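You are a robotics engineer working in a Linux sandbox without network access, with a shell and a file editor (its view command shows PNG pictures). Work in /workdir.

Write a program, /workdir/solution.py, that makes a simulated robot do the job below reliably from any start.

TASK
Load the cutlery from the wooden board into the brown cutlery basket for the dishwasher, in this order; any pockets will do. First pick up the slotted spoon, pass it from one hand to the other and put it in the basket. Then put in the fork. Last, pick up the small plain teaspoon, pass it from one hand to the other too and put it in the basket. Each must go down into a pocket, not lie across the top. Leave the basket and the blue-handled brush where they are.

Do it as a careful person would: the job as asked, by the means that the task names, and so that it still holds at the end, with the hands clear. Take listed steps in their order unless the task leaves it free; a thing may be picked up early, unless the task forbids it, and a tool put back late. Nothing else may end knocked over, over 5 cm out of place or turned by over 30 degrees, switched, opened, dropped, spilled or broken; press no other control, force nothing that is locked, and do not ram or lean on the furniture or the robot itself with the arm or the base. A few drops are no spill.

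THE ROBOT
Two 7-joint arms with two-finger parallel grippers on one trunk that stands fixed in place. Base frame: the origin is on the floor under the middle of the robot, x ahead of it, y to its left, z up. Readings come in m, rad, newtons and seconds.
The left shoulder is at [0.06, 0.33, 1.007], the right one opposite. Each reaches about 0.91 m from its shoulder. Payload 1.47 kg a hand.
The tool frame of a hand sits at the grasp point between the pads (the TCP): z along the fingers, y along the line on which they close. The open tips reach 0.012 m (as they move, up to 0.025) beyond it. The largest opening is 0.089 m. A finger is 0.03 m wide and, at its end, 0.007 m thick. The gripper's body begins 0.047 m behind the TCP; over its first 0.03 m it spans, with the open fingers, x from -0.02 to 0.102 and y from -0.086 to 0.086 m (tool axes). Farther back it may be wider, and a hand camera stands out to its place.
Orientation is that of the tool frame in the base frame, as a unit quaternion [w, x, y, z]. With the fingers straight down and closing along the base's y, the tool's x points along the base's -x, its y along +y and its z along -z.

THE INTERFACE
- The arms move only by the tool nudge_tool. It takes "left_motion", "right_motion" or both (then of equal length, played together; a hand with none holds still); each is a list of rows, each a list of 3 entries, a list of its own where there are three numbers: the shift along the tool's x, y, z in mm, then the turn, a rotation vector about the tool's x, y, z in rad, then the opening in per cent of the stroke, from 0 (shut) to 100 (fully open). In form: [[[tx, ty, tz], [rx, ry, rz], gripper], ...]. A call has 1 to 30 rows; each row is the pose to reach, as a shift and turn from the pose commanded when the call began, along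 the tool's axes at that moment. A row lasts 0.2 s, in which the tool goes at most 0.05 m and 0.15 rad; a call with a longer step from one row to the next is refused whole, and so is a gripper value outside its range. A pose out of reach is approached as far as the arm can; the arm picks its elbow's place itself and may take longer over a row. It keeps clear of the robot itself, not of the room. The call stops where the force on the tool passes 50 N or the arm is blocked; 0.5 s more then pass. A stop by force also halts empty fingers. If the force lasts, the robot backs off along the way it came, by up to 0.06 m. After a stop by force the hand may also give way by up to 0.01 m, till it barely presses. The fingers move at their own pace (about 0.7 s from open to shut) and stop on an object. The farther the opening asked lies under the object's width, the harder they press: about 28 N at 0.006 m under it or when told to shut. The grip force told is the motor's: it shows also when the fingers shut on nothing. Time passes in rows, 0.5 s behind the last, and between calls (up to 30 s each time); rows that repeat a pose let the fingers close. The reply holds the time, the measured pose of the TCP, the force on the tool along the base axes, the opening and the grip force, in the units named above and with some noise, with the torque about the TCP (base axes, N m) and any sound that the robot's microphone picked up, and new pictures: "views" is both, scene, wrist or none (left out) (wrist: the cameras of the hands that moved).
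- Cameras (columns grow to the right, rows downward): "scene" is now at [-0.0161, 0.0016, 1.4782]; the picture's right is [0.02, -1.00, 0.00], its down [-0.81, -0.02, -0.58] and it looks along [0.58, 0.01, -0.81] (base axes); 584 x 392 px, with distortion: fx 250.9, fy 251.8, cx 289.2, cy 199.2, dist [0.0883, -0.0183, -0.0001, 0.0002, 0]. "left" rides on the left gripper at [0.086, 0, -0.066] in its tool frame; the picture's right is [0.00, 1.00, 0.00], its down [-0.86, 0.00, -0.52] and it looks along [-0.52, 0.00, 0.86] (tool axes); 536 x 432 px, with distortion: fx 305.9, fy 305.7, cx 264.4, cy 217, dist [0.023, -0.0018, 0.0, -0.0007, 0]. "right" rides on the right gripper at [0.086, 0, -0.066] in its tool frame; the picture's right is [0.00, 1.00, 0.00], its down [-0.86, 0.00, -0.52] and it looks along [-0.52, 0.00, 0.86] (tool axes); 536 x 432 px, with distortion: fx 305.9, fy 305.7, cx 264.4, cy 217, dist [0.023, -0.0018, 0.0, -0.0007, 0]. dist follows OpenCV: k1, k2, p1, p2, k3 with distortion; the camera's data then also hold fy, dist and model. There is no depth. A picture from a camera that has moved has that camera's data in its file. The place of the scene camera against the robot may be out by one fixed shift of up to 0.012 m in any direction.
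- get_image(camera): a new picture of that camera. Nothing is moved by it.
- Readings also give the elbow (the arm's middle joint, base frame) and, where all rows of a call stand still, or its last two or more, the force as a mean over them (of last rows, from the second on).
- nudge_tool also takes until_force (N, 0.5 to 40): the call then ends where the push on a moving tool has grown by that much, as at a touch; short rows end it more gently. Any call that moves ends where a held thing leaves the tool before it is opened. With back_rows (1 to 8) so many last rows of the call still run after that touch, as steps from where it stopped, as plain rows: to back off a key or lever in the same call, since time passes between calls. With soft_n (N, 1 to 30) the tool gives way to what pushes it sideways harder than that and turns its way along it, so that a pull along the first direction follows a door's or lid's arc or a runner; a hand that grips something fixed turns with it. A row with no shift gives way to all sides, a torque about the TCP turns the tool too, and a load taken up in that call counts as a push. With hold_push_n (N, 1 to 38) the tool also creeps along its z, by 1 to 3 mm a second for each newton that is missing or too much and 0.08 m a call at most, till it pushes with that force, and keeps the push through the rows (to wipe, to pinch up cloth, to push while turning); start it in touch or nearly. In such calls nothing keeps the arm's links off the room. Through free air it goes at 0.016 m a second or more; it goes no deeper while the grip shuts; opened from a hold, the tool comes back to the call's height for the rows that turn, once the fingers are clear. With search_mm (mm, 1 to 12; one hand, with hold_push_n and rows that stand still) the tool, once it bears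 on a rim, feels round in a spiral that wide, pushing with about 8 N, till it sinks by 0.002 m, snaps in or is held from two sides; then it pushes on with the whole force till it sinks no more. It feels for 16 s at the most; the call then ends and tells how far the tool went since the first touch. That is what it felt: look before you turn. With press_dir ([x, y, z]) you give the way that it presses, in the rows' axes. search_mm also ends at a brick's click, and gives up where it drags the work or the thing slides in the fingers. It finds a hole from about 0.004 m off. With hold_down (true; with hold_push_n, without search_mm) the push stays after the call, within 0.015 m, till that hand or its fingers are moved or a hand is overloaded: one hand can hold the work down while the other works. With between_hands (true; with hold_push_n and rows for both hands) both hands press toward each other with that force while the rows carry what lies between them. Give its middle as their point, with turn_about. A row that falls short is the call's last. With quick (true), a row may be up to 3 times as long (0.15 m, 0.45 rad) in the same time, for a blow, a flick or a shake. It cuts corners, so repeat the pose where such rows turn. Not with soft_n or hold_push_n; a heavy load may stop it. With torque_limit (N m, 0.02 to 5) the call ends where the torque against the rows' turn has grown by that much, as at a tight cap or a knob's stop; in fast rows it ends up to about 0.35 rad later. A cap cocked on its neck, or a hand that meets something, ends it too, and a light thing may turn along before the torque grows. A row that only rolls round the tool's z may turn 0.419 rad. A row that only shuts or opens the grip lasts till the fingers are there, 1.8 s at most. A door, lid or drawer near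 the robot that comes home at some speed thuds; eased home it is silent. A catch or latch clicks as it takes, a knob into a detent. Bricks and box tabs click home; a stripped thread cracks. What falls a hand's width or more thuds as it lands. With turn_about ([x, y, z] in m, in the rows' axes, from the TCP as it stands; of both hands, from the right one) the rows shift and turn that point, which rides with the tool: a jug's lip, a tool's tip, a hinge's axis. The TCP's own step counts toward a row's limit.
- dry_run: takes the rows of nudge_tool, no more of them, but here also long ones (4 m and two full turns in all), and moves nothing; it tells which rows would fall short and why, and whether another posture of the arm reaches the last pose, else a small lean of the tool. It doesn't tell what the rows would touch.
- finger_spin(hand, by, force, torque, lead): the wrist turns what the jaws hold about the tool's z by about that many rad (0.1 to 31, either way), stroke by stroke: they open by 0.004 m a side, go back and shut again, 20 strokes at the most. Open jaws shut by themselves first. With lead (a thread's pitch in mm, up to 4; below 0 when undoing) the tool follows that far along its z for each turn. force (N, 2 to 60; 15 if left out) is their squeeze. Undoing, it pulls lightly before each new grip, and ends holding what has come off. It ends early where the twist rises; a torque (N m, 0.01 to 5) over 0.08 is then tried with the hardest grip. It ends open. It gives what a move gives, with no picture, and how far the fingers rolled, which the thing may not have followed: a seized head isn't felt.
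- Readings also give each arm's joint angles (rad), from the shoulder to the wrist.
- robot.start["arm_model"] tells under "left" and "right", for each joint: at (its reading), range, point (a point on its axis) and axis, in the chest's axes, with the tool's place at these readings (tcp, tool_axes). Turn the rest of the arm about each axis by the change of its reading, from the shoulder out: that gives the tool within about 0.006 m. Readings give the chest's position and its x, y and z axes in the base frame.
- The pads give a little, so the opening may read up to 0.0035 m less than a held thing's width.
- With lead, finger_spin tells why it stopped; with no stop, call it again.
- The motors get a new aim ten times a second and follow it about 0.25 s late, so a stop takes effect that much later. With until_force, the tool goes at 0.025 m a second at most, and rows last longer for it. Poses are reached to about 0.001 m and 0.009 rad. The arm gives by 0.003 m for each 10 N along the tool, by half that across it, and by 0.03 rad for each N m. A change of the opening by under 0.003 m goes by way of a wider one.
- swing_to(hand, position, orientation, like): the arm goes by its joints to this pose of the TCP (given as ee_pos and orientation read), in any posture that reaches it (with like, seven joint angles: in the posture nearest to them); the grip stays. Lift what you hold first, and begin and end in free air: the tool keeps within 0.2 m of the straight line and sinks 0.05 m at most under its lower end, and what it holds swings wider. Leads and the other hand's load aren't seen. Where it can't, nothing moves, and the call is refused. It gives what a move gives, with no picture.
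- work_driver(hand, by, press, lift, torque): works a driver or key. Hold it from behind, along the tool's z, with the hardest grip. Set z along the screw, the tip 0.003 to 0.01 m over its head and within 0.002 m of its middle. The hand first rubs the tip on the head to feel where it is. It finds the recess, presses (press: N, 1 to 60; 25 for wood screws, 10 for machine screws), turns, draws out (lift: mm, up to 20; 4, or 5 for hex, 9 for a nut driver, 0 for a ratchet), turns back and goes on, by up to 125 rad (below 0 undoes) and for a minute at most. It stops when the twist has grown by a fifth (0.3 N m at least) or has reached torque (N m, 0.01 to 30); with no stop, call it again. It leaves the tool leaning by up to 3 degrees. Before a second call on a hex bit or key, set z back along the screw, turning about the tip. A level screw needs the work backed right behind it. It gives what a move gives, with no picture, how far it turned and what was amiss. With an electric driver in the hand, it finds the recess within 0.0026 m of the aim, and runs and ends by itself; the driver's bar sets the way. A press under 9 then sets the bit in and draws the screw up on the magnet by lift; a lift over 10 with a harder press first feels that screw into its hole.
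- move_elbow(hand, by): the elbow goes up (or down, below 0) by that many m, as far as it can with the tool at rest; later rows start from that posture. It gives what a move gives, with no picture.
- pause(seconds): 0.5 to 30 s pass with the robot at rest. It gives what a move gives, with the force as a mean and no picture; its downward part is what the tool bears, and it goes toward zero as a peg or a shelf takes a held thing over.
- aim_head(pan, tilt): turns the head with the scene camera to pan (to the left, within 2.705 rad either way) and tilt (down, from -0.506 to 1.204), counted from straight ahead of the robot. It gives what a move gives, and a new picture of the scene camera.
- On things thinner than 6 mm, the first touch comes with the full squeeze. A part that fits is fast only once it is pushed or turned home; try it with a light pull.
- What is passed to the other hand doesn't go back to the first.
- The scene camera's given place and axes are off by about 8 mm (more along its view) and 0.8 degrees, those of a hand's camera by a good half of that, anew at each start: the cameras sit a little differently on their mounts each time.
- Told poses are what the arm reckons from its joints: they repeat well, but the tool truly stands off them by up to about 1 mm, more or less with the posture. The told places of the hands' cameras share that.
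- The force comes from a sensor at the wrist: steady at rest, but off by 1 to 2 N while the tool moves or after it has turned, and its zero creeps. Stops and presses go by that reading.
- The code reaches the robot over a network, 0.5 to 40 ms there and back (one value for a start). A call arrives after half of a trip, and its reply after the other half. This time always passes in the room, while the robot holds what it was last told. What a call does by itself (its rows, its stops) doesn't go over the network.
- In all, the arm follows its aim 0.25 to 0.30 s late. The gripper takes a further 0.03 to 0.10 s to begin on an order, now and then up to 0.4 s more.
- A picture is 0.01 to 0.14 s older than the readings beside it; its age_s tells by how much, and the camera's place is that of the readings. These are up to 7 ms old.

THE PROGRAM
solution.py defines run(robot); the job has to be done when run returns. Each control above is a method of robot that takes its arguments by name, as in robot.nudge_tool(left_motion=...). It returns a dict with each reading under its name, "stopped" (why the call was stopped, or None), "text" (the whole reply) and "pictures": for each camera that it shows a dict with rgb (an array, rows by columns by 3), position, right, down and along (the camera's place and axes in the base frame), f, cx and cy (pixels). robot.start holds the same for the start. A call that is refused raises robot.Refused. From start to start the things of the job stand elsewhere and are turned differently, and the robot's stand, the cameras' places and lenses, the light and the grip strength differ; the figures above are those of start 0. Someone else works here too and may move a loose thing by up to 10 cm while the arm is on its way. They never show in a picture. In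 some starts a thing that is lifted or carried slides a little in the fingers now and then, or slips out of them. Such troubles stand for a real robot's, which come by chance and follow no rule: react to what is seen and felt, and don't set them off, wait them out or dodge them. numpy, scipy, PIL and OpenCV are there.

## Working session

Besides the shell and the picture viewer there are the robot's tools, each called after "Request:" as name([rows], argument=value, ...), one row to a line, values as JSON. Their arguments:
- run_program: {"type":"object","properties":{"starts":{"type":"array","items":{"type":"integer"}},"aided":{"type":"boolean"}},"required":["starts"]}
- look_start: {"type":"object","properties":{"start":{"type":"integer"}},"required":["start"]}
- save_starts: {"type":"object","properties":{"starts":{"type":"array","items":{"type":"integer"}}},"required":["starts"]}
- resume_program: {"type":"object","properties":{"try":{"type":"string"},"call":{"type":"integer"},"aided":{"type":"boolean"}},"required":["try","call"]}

Start 0 reads:
t: 0.0
left_ee_pos: [0.4589, 0.0616, 1.1924]
left_orientation: [0.001, 0.0, 1.0, -0.001]
left_wrist_force: [0.0, 0.0, 0.0]
left_ft_torque: [0.0, 0.0, 0.0]
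left_grip_width: 0.0887
left_grasp_force: 0.1
left_joint angles: [0.332, 0.117, 0.293, 1.251, -0.033, 1.777, -2.525]
left_elbow: [0.1342, 0.288, 1.2919]
right_ee_pos: [0.2984, -0.2531, 1.2658]
right_orientation: [0.0, 0.0, 1.0, 0.0]
right_wrist_force: [0.0, 0.0, 0.0]
right_ft_torque: [0.0, 0.0, 0.0]
right_grip_width: 0.0887
right_grasp_force: 0.0
right_joint angles: [1.299, -0.634, -0.445, 1.588, -0.302, 2.119, -2.372]
right_elbow: [0.0451, -0.4661, 1.271]
chest position: [-0.0001, -0.0, 1.007]
chest axes: [[1.0, 0.0, 0.0], [0.0, 1.0, 0.0], [0.0, 0.0, 1.0]]
head pan, tilt: [0.019, 0.949]
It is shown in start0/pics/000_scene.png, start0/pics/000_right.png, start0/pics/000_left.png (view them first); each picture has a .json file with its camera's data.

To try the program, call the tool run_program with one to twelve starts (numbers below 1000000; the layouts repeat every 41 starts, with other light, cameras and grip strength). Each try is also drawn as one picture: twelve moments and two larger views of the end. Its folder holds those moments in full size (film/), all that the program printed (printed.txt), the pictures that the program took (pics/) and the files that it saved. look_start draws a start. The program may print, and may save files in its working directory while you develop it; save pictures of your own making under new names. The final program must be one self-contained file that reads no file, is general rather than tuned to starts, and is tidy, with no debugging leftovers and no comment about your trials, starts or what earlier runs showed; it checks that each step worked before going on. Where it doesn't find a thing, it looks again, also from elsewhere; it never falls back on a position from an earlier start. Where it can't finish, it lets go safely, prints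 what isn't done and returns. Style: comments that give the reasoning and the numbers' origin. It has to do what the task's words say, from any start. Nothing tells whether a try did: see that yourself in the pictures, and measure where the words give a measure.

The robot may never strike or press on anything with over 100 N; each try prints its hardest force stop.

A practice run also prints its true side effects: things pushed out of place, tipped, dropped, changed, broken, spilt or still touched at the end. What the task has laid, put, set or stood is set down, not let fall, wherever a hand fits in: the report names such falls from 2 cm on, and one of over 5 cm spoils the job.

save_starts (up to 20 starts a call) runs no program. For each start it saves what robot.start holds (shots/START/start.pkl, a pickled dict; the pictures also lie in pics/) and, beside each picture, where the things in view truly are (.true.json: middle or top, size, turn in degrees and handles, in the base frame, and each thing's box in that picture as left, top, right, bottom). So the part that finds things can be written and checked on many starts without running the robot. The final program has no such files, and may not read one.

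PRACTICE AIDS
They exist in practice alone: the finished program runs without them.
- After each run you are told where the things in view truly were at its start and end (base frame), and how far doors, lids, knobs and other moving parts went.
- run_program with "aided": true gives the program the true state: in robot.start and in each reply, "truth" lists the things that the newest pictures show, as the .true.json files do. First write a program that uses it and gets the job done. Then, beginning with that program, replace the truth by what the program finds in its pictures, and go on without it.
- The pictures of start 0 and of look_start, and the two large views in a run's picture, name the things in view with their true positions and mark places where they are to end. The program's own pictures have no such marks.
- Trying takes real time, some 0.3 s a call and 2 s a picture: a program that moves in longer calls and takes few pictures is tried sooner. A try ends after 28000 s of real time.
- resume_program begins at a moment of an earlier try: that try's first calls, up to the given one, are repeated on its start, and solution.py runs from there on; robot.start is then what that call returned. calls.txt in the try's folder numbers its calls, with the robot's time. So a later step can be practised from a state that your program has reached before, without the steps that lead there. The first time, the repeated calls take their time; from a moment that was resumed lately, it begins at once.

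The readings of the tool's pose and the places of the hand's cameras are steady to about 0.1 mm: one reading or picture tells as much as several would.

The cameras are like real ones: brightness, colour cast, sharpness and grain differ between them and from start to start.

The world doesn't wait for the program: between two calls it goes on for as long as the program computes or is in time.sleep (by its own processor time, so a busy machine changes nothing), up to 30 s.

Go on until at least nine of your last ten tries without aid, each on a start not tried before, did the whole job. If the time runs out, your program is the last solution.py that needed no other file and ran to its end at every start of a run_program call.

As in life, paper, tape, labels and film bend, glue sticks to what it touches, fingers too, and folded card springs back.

```bash
cd /workdir && ls -laR . | head -50 && cat start0/pics/*.json && nproc && free -g && python3 -c "import cv2, scipy, numpy; print(cv2.__version__, scipy.__version__, numpy.__version__)"; pip list 2>/dev/null
```

```text
.:
total 16
drwxr-xr-x  4 agent agent 4096 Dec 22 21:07 .
drwxr-xr-x 22 root  root  4096 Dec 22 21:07 ..
drwxr-xr-x  2 agent agent 4096 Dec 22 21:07 pics
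drwxr-xr-x  3 agent agent 4096 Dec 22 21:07 start0

./pics:
total 8
drwxr-xr-x 2 agent agent 4096 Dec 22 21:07 .
drwxr-xr-x 4 agent agent 4096 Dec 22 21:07 ..

./start0:
total 12
drwxr-xr-x 3 agent agent 4096 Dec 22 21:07 .
drwxr-xr-x 4 agent agent 4096 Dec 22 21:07 ..
drwxr-xr-x 2 agent agent 4096 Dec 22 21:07 pics

./start0/pics:
total 1036
drwxr-xr-x 2 agent agent   4096 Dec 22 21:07 .
drwxr-xr-x 3 agent agent   4096 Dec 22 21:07 ..
-rw-r--r-- 1 agent agent    271 Jan  1  1970 000_left.json
-rw-r--r-- 1 agent agent 360364 Jan  1  1970 000_left.png
-rw-r--r-- 1 agent agent    272 Jan  1  1970 000_right.json
-rw-r--r-- 1 agent agent 337565 Jan  1  1970 000_right.png
-rw-r--r-- 1 agent agent    277 Jan  1  1970 000_scene.json
-rw-r--r-- 1 agent agent 336720 Jan  1  1970 000_scene.png
{"position": [0.3728, 0.0623, 1.2579], "right": [0.0003, 1.0, -0.0036], "down": [0.8545, 0.0015, 0.5195], "along": [0.5195, -0.0032, -0.8545], "f": 305.9, "cx": 264.4, "cy": 217.0, "fy": 305.7, "dist": [0.023, -0.0018, 0.0, -0.0007, 0], "model": "radial", "age_s": 0.034}{"position": [0.2112, -0.2533, 1.3323], "right": [0.0001, 1.0, -0.0013], "down": [0.8554, 0.0007, 0.5179], "along": [0.5179, -0.0012, -0.8554], "f": 305.9, "cx": 264.4, "cy": 217.0, "fy": 305.7, "dist": [0.023, -0.0018, 0.0, -0.0007, 0], "model": "radial", "age_s": 0.038}{"position": [-0.0161, 0.0016, 1.4782], "right": [0.0189, -0.9998, 0.0], "down": [-0.8126, -0.0153, -0.5827], "along": [0.5826, 0.011, -0.8127], "f": 250.9, "cx": 289.2, "cy": 199.2, "fy": 251.8, "dist": [0.0883, -0.0183, -0.0001, 0.0002, 0], "model": "radial", "age_s": 0.032}2
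               total        used        free      shared  buff/cache   available
Mem:               3           0           3           0           0           3
Swap:              0           0           0
4.12.0 1.16.1 2.3.5
```

View /workdir/start0/pics/000_scene.png

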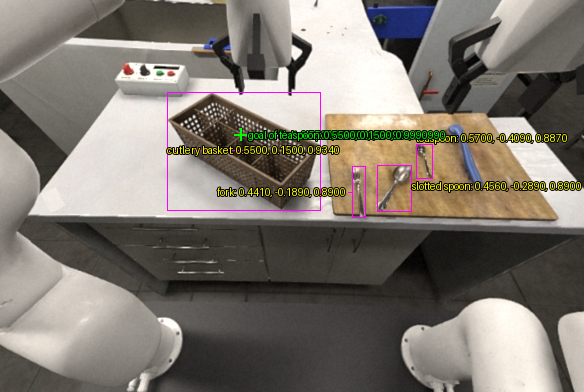

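View /workdir/start0/pics/000_right.png

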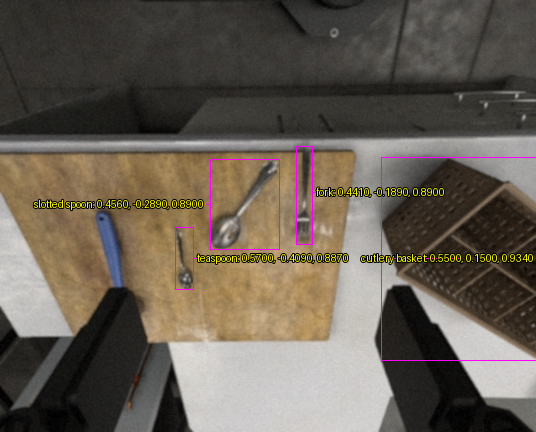

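View /workdir/start0/pics/000_left.png

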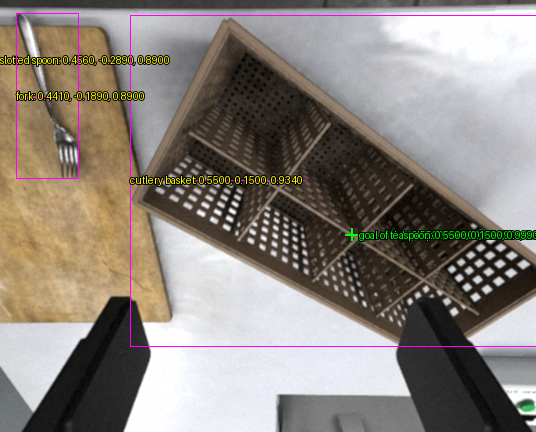

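Request:
save_starts(starts=[0,1,2,3,4,5,6,7,8,9,10,11,12,13,14,15,16,17,18,19])

```text
shots/0: start.pkl, pics/000_scene.true.json, pics/000_right.true.json, pics/000_left.true.json
shots/1: start.pkl, pics/000_scene.true.json, pics/000_right.true.json, pics/000_left.true.json
shots/2: start.pkl, pics/000_scene.true.json, pics/000_right.true.json, pics/000_left.true.json
shots/3: start.pkl, pics/000_scene.true.json, pics/000_right.true.json, pics/000_left.true.json
shots/4: start.pkl, pics/000_scene.true.json, pics/000_right.true.json, pics/000_left.true.json
shots/5: start.pkl, pics/000_scene.true.json, pics/000_right.true.json, pics/000_left.true.json
shots/6: start.pkl, pics/000_scene.true.json, pics/000_right.true.json, pics/000_left.true.json
shots/7: start.pkl, pics/000_scene.true.json, pics/000_right.true.json, pics/000_left.true.json
shots/8: start.pkl, pics/000_scene.true.json, pics/000_right.true.json, pics/000_left.true.json
shots/9: start.pkl, pics/000_scene.true.json, pics/000_right.true.json, pics/000_left.true.json
shots/10: start.pkl, pics/000_scene.true.json, pics/000_right.true.json, pics/000_left.true.json
shots/11: start.pkl, pics/000_scene.true.json, pics/000_right.true.json, pics/000_left.true.json
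shots/12: start.pkl, pics/000_scene.true.json, pics/000_right.true.json, pics/000_left.true.json
shots/13: start.pkl, pics/000_scene.true.json, pics/000_right.true.json, pics/000_left.true.json
shots/14: start.pkl, pics/000_scene.true.json, pics/000_right.true.json, pics/000_left.true.json
shots/15: start.pkl, pics/000_scene.true.json, pics/000_right.true.json, pics/000_left.true.json
shots/16: start.pkl, pics/000_scene.true.json, pics/000_right.true.json, pics/000_left.true.json
shots/17: start.pkl, pics/000_scene.true.json, pics/000_right.true.json, pics/000_left.true.json
shots/18: start.pkl, pics/000_scene.true.json, pics/000_right.true.json, pics/000_left.true.json
shots/19: start.pkl, pics/000_scene.true.json, pics/000_right.true.json, pics/000_left.true.json
```

```bash
cd /workdir && ls shots/0 shots/0/pics; cat shots/0/pics/000_scene.true.json; echo; python3 -c "
import pickle
s=pickle.load(open('shots/0/start.pkl','rb'))
for k,v in s.items():
    if k=='pictures':
        for c,p in v.items(): print(c,{a:(b if a!='rgb' else b.shape) for a,b in p.items()})
    else: print(k,':',v)
"
```

```text
shots/0:
pics
start.pkl

shots/0/pics:
000_left.json
000_left.png
000_left.true.json
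000_right.json
000_right.png
000_right.true.json
000_scene.json
000_scene.png
000_scene.true.json
{"time_s": 0.0, "things": [{"name": "slotted spoon", "centre": [0.456, -0.289, 0.89], "size": [0.188, 0.048, 0.02], "yaw": -34.0, "tilt": 0, "foot_top_z": [0.879, 0.901], "box": [377, 165, 411, 211]}, {"name": "cutlery basket", "centre": [0.55, 0.15, 0.934], "size": [0.169, 0.404, 0.133], "yaw": 146.0, "tilt": 0, "foot_top_z": [0.868, 1.001], "box": [167, 92, 320, 210]}, {"name": "fork", "centre": [0.441, -0.189, 0.89], "size": [0.171, 0.023, 0.02], "yaw": 0.0, "tilt": 0, "foot_top_z": [0.88, 0.9], "box": [352, 166, 365, 217]}, {"name": "teaspoon", "centre": [0.57, -0.409, 0.887], "size": [0.14, 0.029, 0.014], "yaw": 0.0, "tilt": 0, "foot_top_z": [0.88, 0.894], "handles": [[0.551, -0.409, 0.887]], "box": [416, 144, 432, 178]}]}
stopped : None
text : t: 0.0
left_ee_pos: [0.4589, 0.0616, 1.1924]
left_orientation: [0.001, 0.0, 1.0, -0.001]
left_wrist_force: [0.0, 0.0, 0.0]
left_ft_torque: [0.0, 0.0, 0.0]
left_grip_width: 0.0887
left_grasp_force: 0.1
left_joint angles: [0.332, 0.117, 0.293, 1.251, -0.033, 1.777, -2.525]
left_elbow: [0.1342, 0.288, 1.2919]
right_ee_pos: [0.2984, -0.2531, 1.2658]
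right_orientation: [0.0, 0.0, 1.0, 0.0]
right_wrist_force: [0.0, 0.0, 0.0]
right_ft_torque: [0.0, 0.0, 0.0]
right_grip_width: 0.0887
right_grasp_force: 0.0
right_joint angles: [1.299, -0.634, -0.445, 1.588, -0.302, 2.119, -2.372]
right_elbow: [0.0451, -0.4661, 1.271]
chest position: [-0.0001, -0.0, 1.007]
chest axes: [[1.0, 0.0, 0.0], [0.0, 1.0, 0.0], [0.0, 0.0, 1.0]]
head pan, tilt: [0.019, 0.949]
t : 0.0
left_ee_pos : [0.4589, 0.0616, 1.1924]
left_orientation : [0.001, 0.0, 1.0, -0.001]
left_wrist_force : [0.0, 0.0, 0.0]
left_ft_torque : [0.0, 0.0, 0.0]
left_grip_width : 0.0887
left_grasp_force : 0.1
left_joint angles : [0.332, 0.117, 0.293, 1.251, -0.033, 1.777, -2.525]
left_elbow : [0.1342, 0.288, 1.2919]
right_ee_pos : [0.2984, -0.2531, 1.2658]
right_orientation : [0.0, 0.0, 1.0, 0.0]
right_wrist_force : [0.0, 0.0, 0.0]
right_ft_torque : [0.0, 0.0, 0.0]
right_grip_width : 0.0887
right_grasp_force : 0.0
right_joint angles : [1.299, -0.634, -0.445, 1.588, -0.302, 2.119, -2.372]
right_elbow : [0.0451, -0.4661, 1.271]
chest position : [-0.0001, -0.0, 1.007]
chest axes : [[1.0, 0.0, 0.0], [0.0, 1.0, 0.0], [0.0, 0.0, 1.0]]
head pan, tilt : [0.019, 0.949]
scene {'position': array([-0.0161,  0.0016,  1.4782]), 'right': array([ 0.0189, -0.9998,  0.    ]), 'down': array([-0.8126, -0.0153, -0.5827]), 'along': array([ 0.5826,  0.011 , -0.8127]), 'f': 250.9, 'cx': 289.2, 'cy': 199.2, 'fy': 251.8, 'dist': array([ 0.0883, -0.0183, -0.0001,  0.0002,  0.    ]), 'model': 'radial', 'age_s': 0.032, 'rgb': (392, 584, 3)}
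right {'position': array([ 0.2112, -0.2533,  1.3323]), 'right': array([ 1.0e-04,  1.0e+00, -1.3e-03]), 'down': array([8.554e-01, 7.000e-04, 5.179e-01]), 'along': array([ 0.5179, -0.0012, -0.8554]), 'f': 305.9, 'cx': 264.4, 'cy': 217.0, 'fy': 305.7, 'dist': array([ 0.023 , -0.0018,  0.    , -0.0007,  0.    ]), 'model': 'radial', 'age_s': 0.038, 'rgb': (432, 536, 3)}
left {'position': array([0.3728, 0.0623, 1.2579]), 'right': array([ 3.0e-04,  1.0e+00, -3.6e-03]), 'down': array([0.8545, 0.0015, 0.5195]), 'along': array([ 0.5195, -0.0032, -0.8545]), 'f': 305.9, 'cx': 264.4, 'cy': 217.0, 'fy': 305.7, 'dist': array([ 0.023 , -0.0018,  0.    , -0.0007,  0.    ]), 'model': 'radial', 'age_s': 0.034, 'rgb': (432, 536, 3)}
arm_model : {'left': {'at': [0.33214, 0.11641, 0.29287, 1.25105, -0.03334, 1.77605, -2.52497], 'range': [[-3.05433, 3.05433], [-2.02458, 2.05949], [-3.05433, 3.05433], [-0.05236, 3.15905], [-3.05433, 3.05433], [-1.65806, 3.10669], [-3.05433, 3.05433]], 'point': [[0.06, 0.33, 0.0], [0.06, 0.33, 0.0], [0.0922, 0.3189, 0.291], [0.1344, 0.2883, 0.2852], [0.3963, 0.1061, 0.4318], [0.3963, 0.1061, 0.4318], [0.4585, 0.0619, 0.335]], 'axis': [[0.0, 0.0, -1.0], [0.3261, 0.9453, 0.0], [-0.1097, 0.0379, -0.9932], [0.5833, 0.8115, -0.0335], [-0.7985, 0.5654, -0.2068], [0.5781, 0.816, -0.0009], [-0.0019, 0.0025, 1.0]], 'slides': [False, False, False, False, False, False, False], 'tcp': [0.4588, 0.0615, 0.1852], 'tool_axes': [[-1.0, -0.0003, -0.0019], [-0.0003, 1.0, -0.0025], [0.0019, -0.0025, -1.0]]}, 'right': {'at': [1.29765, -0.63303, -0.44471, 1.58755, -0.30281, 2.11831, -2.37243], 'range': [[-3.05433, 3.05433], [-2.02458, 2.05949], [-3.05433, 3.05433], [-0.05236, 3.15905], [-3.05433, 3.05433], [-1.65806, 3.10669], [-3.05433, 3.05433]], 'point': [[0.06, -0.33, 0.0], [0.06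, -0.33, 0.0], [0.0132, -0.4969, 0.2362], [0.0453, -0.4662, 0.2643], [0.2437, -0.3061, 0.5057], [0.2437, -0.3061, 0.5057], [0.2983, -0.2532, 0.4087]], 'axis': [[0.0, 0.0, 1.0], [-0.9629, 0.2697, 0.0], [-0.1596, -0.5697, 0.8062], [-0.7757, 0.5775, 0.2545], [0.6131, 0.5942, 0.5206], [-0.6959, 0.7181, 0.0], [0.0, 0.0, -1.0]], 'slides': [False, False, False, False, False, False, False], 'tcp': [0.2983, -0.2532, 0.2589], 'tool_axes': [[-1.0, -0.0005, 0.0], [-0.0005, 1.0, 0.0], [0.0, 0.0, -1.0]]}}
```

```bash
cd /workdir && mkdir -p tmp && python3 -c "
import cv2,numpy as np
for n,r in enumerate([range(0,9),range(9,18)]):
    ims=[cv2.imread(f'shots/{i}/pics/000_scene.png') for i in r]
    for i,im in zip(r,ims): cv2.putText(im,str(i),(5,25),0,1,(0,0,255),2)
    cv2.imwrite(f'tmp/m{n}.png',np.vstack([np.hstack(ims[k:k+3]) for k in (0,3,6)]))
"
```

```text
(no output)
```

View /workdir/tmp/m0.png

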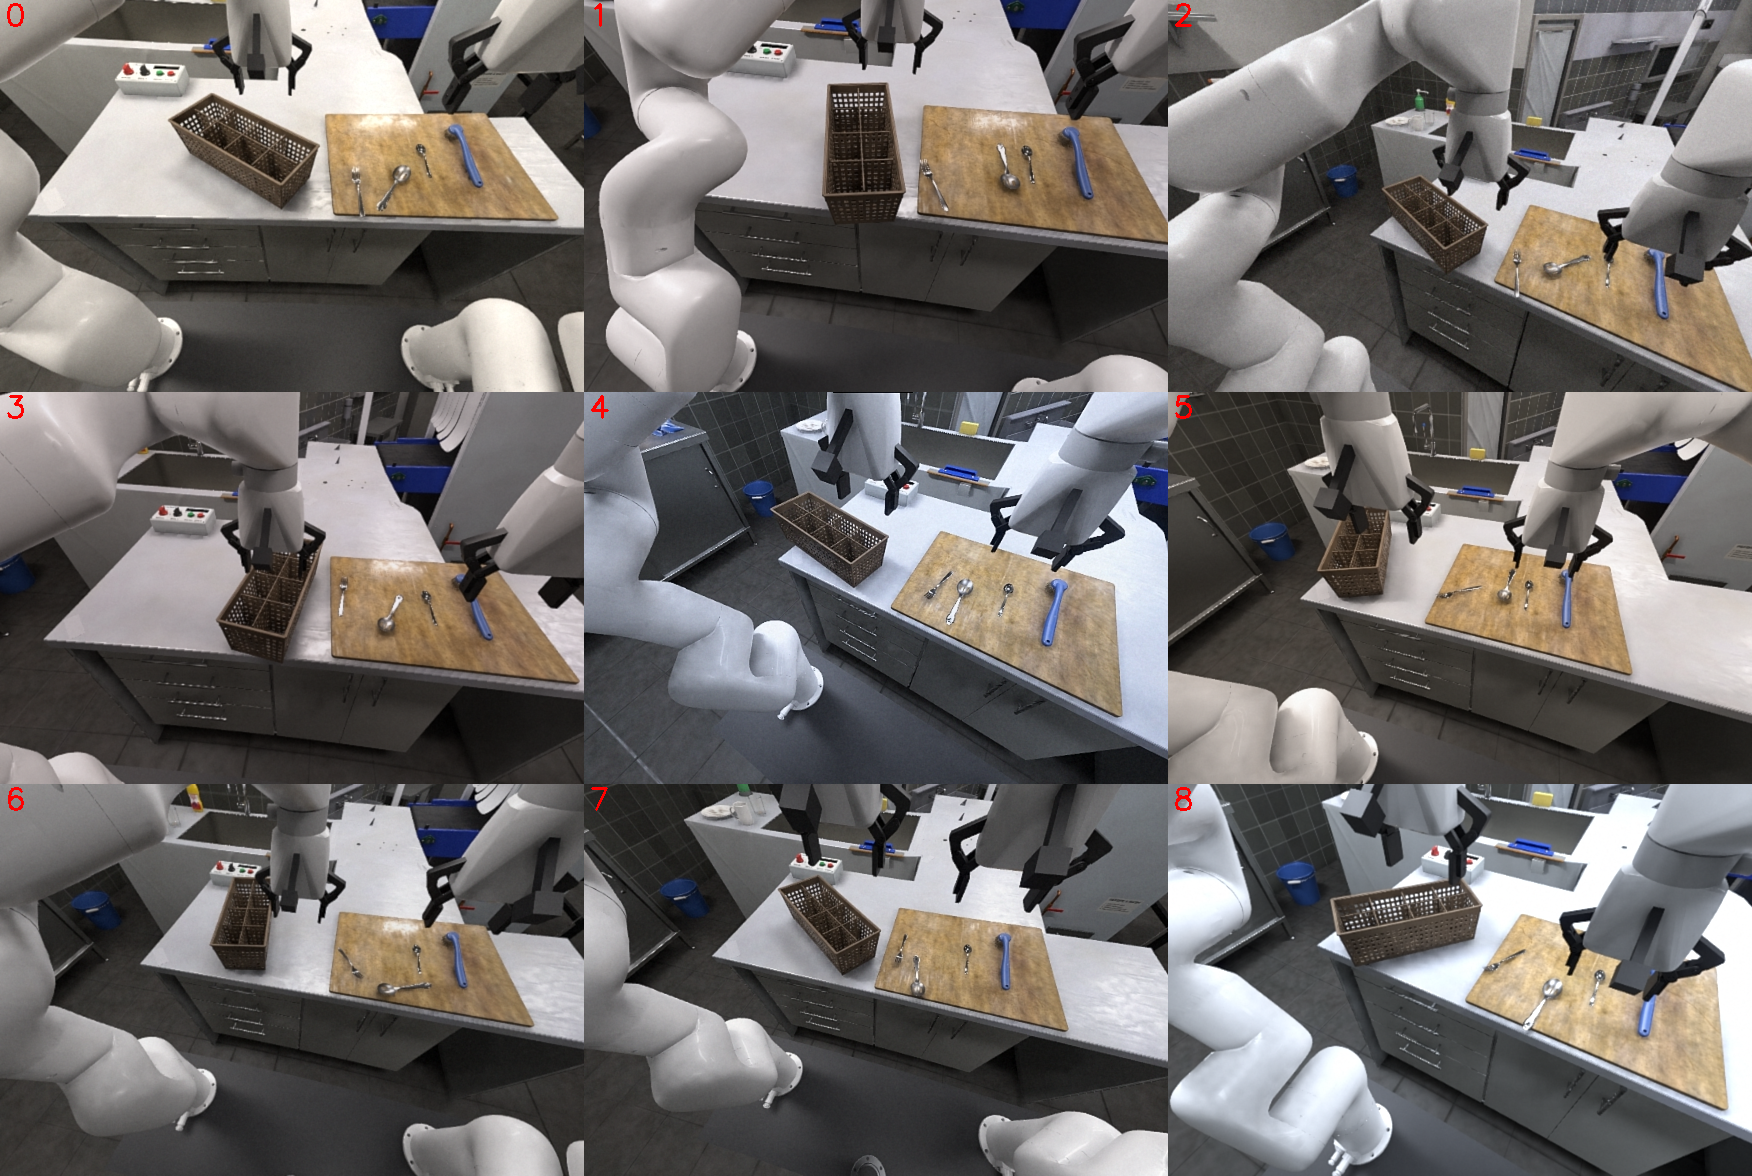

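```bash
cd /workdir && python3 -c "
import json,pickle
for i in range(20):
    T={}
    for c in ['scene','left','right']:
        for t in json.load(open(f'shots/{i}/pics/000_{c}.true.json'))['things']: T[t['name']]=t
    s=pickle.load(open(f'shots/{i}/start.pkl','rb'))
    print(i,'L',s['left_ee_pos'],s['left_orientation'],'R',s['right_ee_pos'],s['right_orientation'],s['chest position'],s['head pan, tilt'],s['pictures']['scene']['position'], s['pictures']['scene']['f'], s['pictures']['left']['f'], s['pictures']['left']['rgb'].shape,s['pictures']['scene']['rgb'].shape)
    print('    ',s['left_joint angles'],s['right_joint angles'])
    for n,t in T.items(): print('    ',n,t['centre'],t['size'],t['yaw'],t['tilt'],t['foot_top_z'])
"
```

```text
0 L [0.4589, 0.0616, 1.1924] [0.001, 0.0, 1.0, -0.001] R [0.2984, -0.2531, 1.2658] [0.0, 0.0, 1.0, 0.0] [-0.0001, -0.0, 1.007] [0.019, 0.949] [-0.0161  0.0016  1.4782] 250.9 305.9 (432, 536, 3) (392, 584, 3)
     [0.332, 0.117, 0.293, 1.251, -0.033, 1.777, -2.525] [1.299, -0.634, -0.445, 1.588, -0.302, 2.119, -2.372]
     slotted spoon [0.456, -0.289, 0.89] [0.188, 0.048, 0.02] -34.0 0 [0.879, 0.901]
     cutlery basket [0.55, 0.15, 0.934] [0.169, 0.404, 0.133] 146.0 0 [0.868, 1.001]
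     fork [0.441, -0.189, 0.89] [0.171, 0.023, 0.02] 0.0 0 [0.88, 0.9]
     teaspoon [0.57, -0.409, 0.887] [0.14, 0.029, 0.014] 0.0 0 [0.88, 0.894]
1 L [0.5315, 0.0456, 1.1915] [0.0, -0.002, 1.0, 0.002] R [0.3106, -0.2393, 1.2748] [0.001, 0.001, 1.0, 0.0] [0.0001, -0.0001, 1.0071] [0.136, 0.911] [-0.0141  0.012   1.4814] 296.0 305.9 (432, 536, 3) (392, 584, 3)
     [0.403, 0.503, 0.295, 0.7, -0.155, 1.955, -2.534] [1.325, -0.564, -0.478, 1.515, -0.293, 2.117, -2.384]
     slotted spoon [0.605, -0.286, 0.89] [0.188, 0.048, 0.02] -178.0 0 [0.879, 0.901]
     cutlery basket [0.559, 0.111, 0.934] [0.169, 0.404, 0.133] 101.0 0 [0.868, 1.001]
     fork [0.507, -0.093, 0.89] [0.171, 0.023, 0.02] 23.0 0 [0.88, 0.9]
     teaspoon [0.62, -0.35, 0.887] [0.14, 0.029, 0.014] 0.0 0 [0.88, 0.894]
2 L [0.3371, 0.1989, 1.2632] [0.001, 0.0, 1.0, 0.0] R [0.3826, -0.0835, 1.1917] [0.0, 0.0, 1.0, 0.0] [-0.0001, 0.0, 1.0072] [0.489, 0.614] [-0.0081  0.0499  1.5106] 243.3 305.9 (432, 536, 3) (392, 584, 3)
     [1.119, -0.405, -0.419, 1.497, -0.178, 2.009, -2.487] [0.63, -0.159, 0.019, 1.56, 0.003, 1.74, -2.492]
     slotted spoon [0.634, -0.009, 0.89] [0.188, 0.048, 0.02] 141.0 0 [0.879, 0.901]
     cutlery basket [0.565, 0.465, 0.934] [0.169, 0.404, 0.133] 156.0 0 [0.868, 1.001]
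     fork [0.526, 0.124, 0.889] [0.171, 0.023, 0.02] 16.0 2 [0.879, 0.9]
     teaspoon [0.67, -0.119, 0.887] [0.14, 0.029, 0.014] 0.0 0 [0.88, 0.894]
     large wooden board [0.69, -0.109, 0.874] [0.574, 0.449, 0.012] -90.0 0 [0.868, 0.88]
3 L [0.3839, 0.0766, 1.1923] [0.001, 0.0, 1.0, 0.0] R [0.2997, -0.2523, 1.2405] [0.0, 0.0, 1.0, 0.0] [0.0001, -0.0, 1.0072] [0.112, 0.744] [-0.0029  0.0112  1.4973] 269.7 305.9 (432, 536, 3) (392, 584, 3)
     [0.599, -0.143, 0.058, 1.543, 0.009, 1.74, -2.485] [1.262, -0.684, -0.435, 1.71, -0.304, 2.047, -2.368]
     slotted spoon [0.587, -0.244, 0.89] [0.188, 0.048, 0.02] 153.0 0 [0.879, 0.901]
     cutlery basket [0.585, 0.101, 0.934] [0.169, 0.404, 0.133] 79.0 0 [0.868, 1.001]
     fork [0.641, -0.099, 0.89] [0.171, 0.023, 0.02] -6.0 0 [0.88, 0.9]
     teaspoon [0.62, -0.359, 0.887] [0.14, 0.029, 0.014] 0.0 0 [0.88, 0.894]
4 L [0.3071, 0.2427, 1.2575] [0.0, 0.0, 1.0, 0.0] R [0.3897, -0.0355, 1.1925] [0.001, 0.0, 1.0, 0.0] [0.0002, -0.0, 1.0071] [0.506, 0.892] [-0.0232  0.0437  1.4831] 228.8 305.9 (432, 536, 3) (392, 584, 3)
     [0.843, -0.525, -0.265, 1.625, -0.147, 2.021, -2.594] [0.653, -0.033, 0.073, 1.424, 0.002, 1.749, -2.414]
     slotted spoon [0.49, 0.024, 0.89] [0.188, 0.048, 0.02] 0.0 0 [0.879, 0.901]
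     cutlery basket [0.486, 0.518, 0.934] [0.169, 0.404, 0.133] 169.0 0 [0.868, 1.001]
     fork [0.525, 0.099, 0.89] [0.171, 0.023, 0.02] 169.0 0 [0.88, 0.9]
     teaspoon [0.57, -0.096, 0.887] [0.14, 0.029, 0.014] 0.0 0 [0.88, 0.894]
     large wooden board [0.59, -0.086, 0.874] [0.574, 0.449, 0.012] -90.0 0 [0.868, 0.88]
     dish brush [0.59, -0.216, 0.9] [0.25, 0.05, 0.039] 0.0 0 [0.88, 0.919]
5 L [0.3038, 0.2473, 1.272] [0.0, 0.0, 1.0, 0.0] R [0.391, -0.018, 1.1922] [0.0, 0.0, 1.0, 0.001] [-0.0001, -0.0001, 1.007] [0.291, 0.775] [-0.0084  0.0282  1.4942] 244.9 305.9 (432, 536, 3) (392, 584, 3)
     [0.944, -0.518, -0.316, 1.555, -0.176, 2.077, -2.56] [0.693, 0.014, 0.063, 1.37, 0.0, 1.758, -2.386]
     slotted spoon [0.655, 0.046, 0.89] [0.188, 0.048, 0.02] 176.0 0 [0.879, 0.901]
     cutlery basket [0.641, 0.602, 0.934] [0.169, 0.404, 0.133] -67.0 0 [0.868, 1.001]
     fork [0.57, 0.202, 0.89] [0.171, 0.023, 0.02] 127.0 0 [0.88, 0.9]
     teaspoon [0.62, -0.024, 0.887] [0.14, 0.029, 0.014] 0.0 0 [0.88, 0.894]
     large wooden board [0.64, -0.014, 0.874] [0.574, 0.449, 0.012] -90.0 0 [0.868, 0.88]
     dish brush [0.64, -0.144, 0.9] [0.25, 0.05, 0.039] 0.0 0 [0.88, 0.919]
6 L [0.3818, 0.0863, 1.1916] [0.0, 0.0, 1.0, 0.001] R [0.3406, -0.1919, 1.2402] [0.001, -0.001, 1.0, 0.001] [0.0001, 0.0001, 1.0071] [0.204, 0.935] [-0.0169  0.0176  1.4793] 213.2 305.9 (432, 536, 3) (392, 584, 3)
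     [0.574, -0.168, 0.065, 1.569, 0.01, 1.74, -2.503] [1.347, -0.489, -0.532, 1.597, -0.258, 1.96, -2.375]
     slotted spoon [0.476, -0.262, 0.89] [0.188, 0.048, 0.02] 111.0 0 [0.879, 0.901]
     cutlery basket [0.64, 0.321, 0.934] [0.169, 0.404, 0.133] -80.0 0 [0.868, 1.001]
     fork [0.553, -0.083, 0.89] [0.171, 0.023, 0.02] -149.0 0 [0.88, 0.9]
     teaspoon [0.62, -0.32, 0.887] [0.14, 0.029, 0.014] 0.0 0 [0.88, 0.894]
7 L [0.2893, 0.1378, 1.3154] [0.0, 0.0, 1.0, 0.0] R [0.3084, -0.0867, 1.2819] [-0.001, 0.001, 1.0, 0.0] [0.0001, 0.0001, 1.0068] [0.272, 0.963] [-0.0204  0.0228  1.4769] 209.7 305.9 (432, 536, 3) (392, 584, 3)
     [0.728, -0.229, -0.021, 1.196, -0.005, 2.173, -2.438] [0.717, -0.171, 0.045, 1.272, 0.01, 2.042, -2.374]
     slotted spoon [0.451, -0.023, 0.89] [0.188, 0.048, 0.02] -170.0 0 [0.879, 0.901]
     cutlery basket [0.564, 0.339, 0.934] [0.169, 0.404, 0.133] 142.0 0 [0.868, 1.001]
     fork [0.562, 0.051, 0.89] [0.171, 0.023, 0.02] 178.0 0 [0.88, 0.9]
     teaspoon [0.57, -0.187, 0.887] [0.14, 0.029, 0.014] 0.0 0 [0.88, 0.894]
8 L [0.2887, 0.2642, 1.3011] [0.0, 0.001, 1.0, 0.0] R [0.3201, -0.0058, 1.1925] [0.0, 0.0, 1.0, 0.001] [-0.0001, -0.0, 1.0071] [0.49, 0.826] [-0.0184  0.0445  1.4893] 289.8 305.9 (432, 536, 3) (392, 584, 3)
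     [1.436, -0.606, -0.476, 1.407, -0.344, 2.257, -2.332] [0.794, -0.127, 0.089, 1.525, 0.012, 1.742, -2.257]
     slotted spoon [0.495, 0.07, 0.89] [0.188, 0.048, 0.02] -9.0 0 [0.879, 0.901]
     cutlery basket [0.572, 0.528, 0.934] [0.169, 0.404, 0.133] 49.0 0 [0.868, 1.001]
     fork [0.605, 0.214, 0.89] [0.171, 0.023, 0.02] 154.0 0 [0.88, 0.9]
     teaspoon [0.62, -0.041, 0.887] [0.14, 0.029, 0.014] 0.0 0 [0.88, 0.894]
9 L [0.2852, 0.2686, 1.2239] [0.0, 0.0, 1.0, 0.0] R [0.3909, -0.0261, 1.1924] [0.001, 0.001, 1.0, 0.0] [0.0, -0.0, 1.007] [0.295, 0.953] [-0.0202  0.0248  1.4778] 213.6 305.9 (432, 536, 3) (392, 584, 3)
     [1.295, -0.796, -0.422, 1.81, -0.339, 2.056, -2.314] [0.635, -0.007, 0.106, 1.395, 0.0, 1.752, -2.398]
     slotted spoon [0.539, 0.048, 0.89] [0.188, 0.048, 0.02] -166.0 0 [0.879, 0.901]
     cutlery basket [0.541, 0.443, 0.934] [0.169, 0.404, 0.133] 83.0 0 [0.868, 1.001]
     fork [0.401, 0.168, 0.89] [0.171, 0.023, 0.02] 89.0 0 [0.88, 0.9]
     teaspoon [0.57, -0.047, 0.887] [0.14, 0.029, 0.014] 0.0 0 [0.88, 0.894]
     large wooden board [0.59, -0.037, 0.874] [0.574, 0.449, 0.012] -90.0 0 [0.868, 0.88]
     dish brush [0.59, -0.167, 0.9] [0.25, 0.05, 0.039] 0.0 0 [0.88, 0.919]
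10 L [0.3586, 0.1576, 1.1923] [0.0, 0.0, 1.0, -0.001] R [0.3598, -0.1544, 1.2284] [0.0, 0.0, 1.0, 0.0] [0.0001, 0.0001, 1.0071] [0.356, 0.777] [-0.0104  0.0341  1.494 ] 227.5 305.9 (432, 536, 3) (392, 584, 3)
     [1.302, -0.447, -0.529, 1.738, -0.223, 1.787, -2.374] [1.171, -0.34, -0.454, 1.569, -0.154, 1.876, -2.447]
     slotted spoon [0.428, -0.126, 0.89] [0.188, 0.048, 0.02] 18.0 0 [0.879, 0.901]
     cutlery basket [0.502, 0.394, 0.934] [0.169, 0.404, 0.133] 179.0 0 [0.868, 1.001]
     fork [0.587, 0.004, 0.89] [0.171, 0.023, 0.02] -160.0 0 [0.88, 0.9]
     teaspoon [0.535, -0.22, 0.887] [0.14, 0.029, 0.014] 0.0 0 [0.88, 0.894]
     large wooden board [0.555, -0.21, 0.874] [0.574, 0.449, 0.012] -90.0 0 [0.868, 0.88]
     dish brush [0.555, -0.34, 0.9] [0.25, 0.05, 0.039] 0.0 0 [0.88, 0.919]
11 L [0.3726, 0.1205, 1.2124] [0.0, 0.0, 1.0, 0.0] R [0.2694, -0.174, 1.3089] [0.0, 0.0, 1.0, 0.0] [0.0001, -0.0001, 1.007] [0.101, 0.848] [-0.0093  0.0095  1.4872] 253.4 305.9 (432, 536, 3) (392, 584, 3)
     [0.883, -0.236, -0.232, 1.564, -0.056, 1.806, -2.496] [0.99, -0.375, -0.195, 1.337, -0.087, 2.171, -2.384]
     slotted spoon [0.541, -0.198, 0.89] [0.188, 0.048, 0.02] 13.0 0 [0.879, 0.901]
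     cutlery basket [0.488, 0.255, 0.934] [0.169, 0.404, 0.133] -42.0 0 [0.868, 1.001]
     fork [0.45, -0.068, 0.89] [0.171, 0.023, 0.02] 147.0 0 [0.88, 0.9]
     teaspoon [0.57, -0.289, 0.887] [0.14, 0.029, 0.014] 0.0 0 [0.88, 0.894]
12 L [0.2989, 0.1152, 1.2997] [0.0, 0.0, 1.0, 0.0] R [0.3463, -0.1835, 1.231] [0.0, 0.0, 1.0, 0.0] [-0.0001, -0.0, 1.007] [0.152, 0.74] [-0.0033  0.0152  1.4975] 296.8 305.9 (432, 536, 3) (392, 584, 3)
     [0.663, -0.208, 0.051, 1.241, 0.012, 2.108, -2.423] [1.232, -0.445, -0.48, 1.621, -0.213, 1.913, -2.421]
     slotted spoon [0.589, -0.048, 0.89] [0.188, 0.048, 0.02] 178.0 0 [0.879, 0.901]
     cutlery basket [0.581, 0.311, 0.934] [0.169, 0.404, 0.133] -85.0 0 [0.868, 1.001]
     fork [0.461, -0.033, 0.89] [0.171, 0.023, 0.02] 93.0 0 [0.88, 0.9]
     teaspoon [0.567, -0.22, 0.887] [0.14, 0.029, 0.014] 0.0 0 [0.88, 0.894]
     large wooden board [0.587, -0.21, 0.874] [0.574, 0.449, 0.012] -90.0 0 [0.868, 0.88]
13 L [0.3268, 0.2161, 1.2255] [0.0, 0.0, 1.0, 0.0] R [0.3875, -0.0549, 1.2407] [0.0, 0.0, 1.0, 0.0] [-0.0, 0.0001, 1.007] [0.253, 0.794] [-0.0084  0.0241  1.4923] 213.2 305.9 (432, 536, 3) (392, 584, 3)
     [1.417, -0.63, -0.534, 1.709, -0.332, 1.974, -2.304] [0.595, 0.007, 0.105, 1.222, 0.0, 1.913, -2.442]
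     slotted spoon [0.657, -0.007, 0.89] [0.188, 0.048, 0.02] -147.0 0 [0.879, 0.901]
     cutlery basket [0.598, 0.453, 0.934] [0.169, 0.404, 0.133] 50.0 0 [0.868, 1.001]
     fork [0.524, 0.131, 0.89] [0.171, 0.023, 0.02] -25.0 0 [0.88, 0.9]
     teaspoon [0.62, -0.12, 0.887] [0.14, 0.029, 0.014] 0.0 0 [0.88, 0.894]
     large wooden board [0.64, -0.11, 0.874] [0.574, 0.449, 0.012] -90.0 0 [0.868, 0.88]
14 L [0.2974, 0.1196, 1.3053] [0.0, 0.0, 1.0, 0.0] R [0.36, -0.1538, 1.2221] [0.0, 0.0, 1.0, 0.0] [-0.0001, -0.0001, 1.0069] [0.377, 0.621] [-0.0034  0.0389  1.5097] 244.9 305.9 (432, 536, 3) (392, 584, 3)
     [0.67, -0.204, 0.04, 1.215, 0.01, 2.131, -2.426] [1.141, -0.346, -0.431, 1.599, -0.148, 1.857, -2.452]
     slotted spoon [0.679, -0.111, 0.89] [0.188, 0.048, 0.02] -175.0 0 [0.879, 0.901]
     cutlery basket [0.633, 0.431, 0.934] [0.169, 0.404, 0.133] 22.0 0 [0.868, 1.001]
     fork [0.51, 0.025, 0.89] [0.171, 0.023, 0.02] -74.0 0 [0.88, 0.9]
     teaspoon [0.673, -0.17, 0.887] [0.14, 0.029, 0.014] 0.0 0 [0.88, 0.894]
15 L [0.3651, 0.1411, 1.2467] [0.0, 0.0, 1.0, 0.0] R [0.3665, -0.1384, 1.2476] [0.0, 0.001, 1.0, 0.0] [-0.0001, -0.0001, 1.007] [0.304, 0.81] [-0.0106  0.0286  1.4908] 241.8 305.9 (432, 536, 3) (392, 584, 3)
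     [0.88, -0.23, -0.251, 1.445, -0.061, 1.918, -2.527] [1.066, -0.234, -0.391, 1.431, -0.094, 1.925, -2.487]
     slotted spoon [0.405, -0.124, 0.89] [0.188, 0.048, 0.02] -82.0 0 [0.879, 0.901]
     cutlery basket [0.607, 0.303, 0.934] [0.169, 0.404, 0.133] -61.0 0 [0.868, 1.001]
     fork [0.517, -0.03, 0.89] [0.171, 0.023, 0.02] -94.0 0 [0.88, 0.9]
     teaspoon [0.57, -0.178, 0.887] [0.14, 0.029, 0.014] 0.0 0 [0.88, 0.894]
     large wooden board [0.59, -0.168, 0.874] [0.574, 0.449, 0.012] -90.0 0 [0.868, 0.88]
16 L [0.2876, 0.1414, 1.2942] [0.0, 0.0, 1.0, 0.001] R [0.3633, -0.1454, 1.258] [0.0, 0.0, 1.0, 0.0] [-0.0, 0.0, 1.007] [0.215, 0.918] [-0.0159  0.0188  1.4808] 219.2 305.9 (432, 536, 3) (392, 584, 3)
     [0.78, -0.305, -0.058, 1.349, -0.021, 2.098, -2.426] [1.025, -0.229, -0.367, 1.395, -0.087, 1.96, -2.508]
     slotted spoon [0.59, -0.081, 0.89] [0.188, 0.048, 0.02] 166.0 0 [0.879, 0.901]
     cutlery basket [0.606, 0.416, 0.934] [0.169, 0.404, 0.133] -23.0 0 [0.868, 1.001]
     fork [0.422, 0.004, 0.89] [0.171, 0.023, 0.02] 91.0 0 [0.88, 0.9]
     teaspoon [0.537, -0.17, 0.887] [0.14, 0.029, 0.014] 0.0 0 [0.88, 0.894]
     large wooden board [0.557, -0.16, 0.874] [0.574, 0.449, 0.012] -90.0 0 [0.868, 0.88]
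     dish brush [0.557, -0.29, 0.9] [0.25, 0.05, 0.039] 0.0 0 [0.88, 0.919]
17 L [0.3436, 0.1883, 1.2599] [0.0, 0.0, 1.0, 0.0] R [0.3011, -0.1108, 1.2666] [-0.001, 0.001, 1.0, 0.0] [-0.0002, -0.0001, 1.007] [0.257, 0.681] [-0.0023  0.0261  1.5036] 247.4 305.9 (432, 536, 3) (392, 584, 3)
     [1.072, -0.367, -0.394, 1.491, -0.152, 1.988, -2.503] [0.702, -0.283, 0.024, 1.433, 0.009, 1.991, -2.41]
     slotted spoon [0.559, -0.055, 0.89] [0.188, 0.048, 0.02] 33.0 0 [0.879, 0.901]
     cutlery basket [0.676, 0.23, 0.934] [0.169, 0.404, 0.133] -90.0 0 [0.868, 1.001]
     fork [0.532, 0.099, 0.89] [0.171, 0.023, 0.02] 175.0 0 [0.88, 0.9]
     teaspoon [0.666, -0.17, 0.887] [0.14, 0.029, 0.014] 0.0 0 [0.88, 0.894]
18 L [0.3521, 0.1715, 1.2173] [0.001, 0.0, 1.0, 0.0] R [0.2983, -0.1168, 1.2853] [0.0, 0.0, 1.0, 0.0] [-0.0001, -0.0, 1.0072] [0.323, 0.857] [-0.0142  0.0294  1.4864] 260.5 305.9 (432, 536, 3) (392, 584, 3)
     [0.899, -0.38, -0.274, 1.665, -0.105, 1.841, -2.527] [0.691, -0.255, 0.028, 1.339, 0.009, 2.058, -2.421]
     slotted spoon [0.518, -0.1, 0.89] [0.188, 0.048, 0.02] 166.0 0 [0.879, 0.901]
     cutlery basket [0.639, 0.403, 0.934] [0.169, 0.404, 0.133] -145.0 0 [0.868, 1.001]
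     fork [0.487, 0.023, 0.89] [0.171, 0.023, 0.02] -12.0 1 [0.88, 0.9]
     teaspoon [0.62, -0.237, 0.887] [0.14, 0.029, 0.014] 0.0 0 [0.88, 0.894]
19 L [0.3138, 0.065, 1.2779] [0.0, 0.0, 1.0, 0.0] R [0.3289, -0.213, 1.2553] [0.001, 0.001, 1.0, 0.0] [0.0001, 0.0002, 1.007] [0.094, 0.836] [-0.0085  0.0089  1.4882] 283.5 305.9 (432, 536, 3) (392, 584, 3)
     [0.731, -0.119, 0.065, 1.232, 0.009, 2.026, -2.342] [1.236, -0.497, -0.466, 1.567, -0.241, 2.012, -2.426]
     slotted spoon [0.585, -0.203, 0.89] [0.188, 0.048, 0.02] -149.0 0 [0.879, 0.901]
     cutlery basket [0.655, 0.293, 0.934] [0.169, 0.404, 0.133] -75.0 0 [0.868, 1.001]
     fork [0.593, -0.109, 0.89] [0.171, 0.023, 0.02] -180.0 0 [0.88, 0.9]
     teaspoon [0.62, -0.33, 0.887] [0.14, 0.029, 0.014] 0.0 0 [0.88, 0.894]
```

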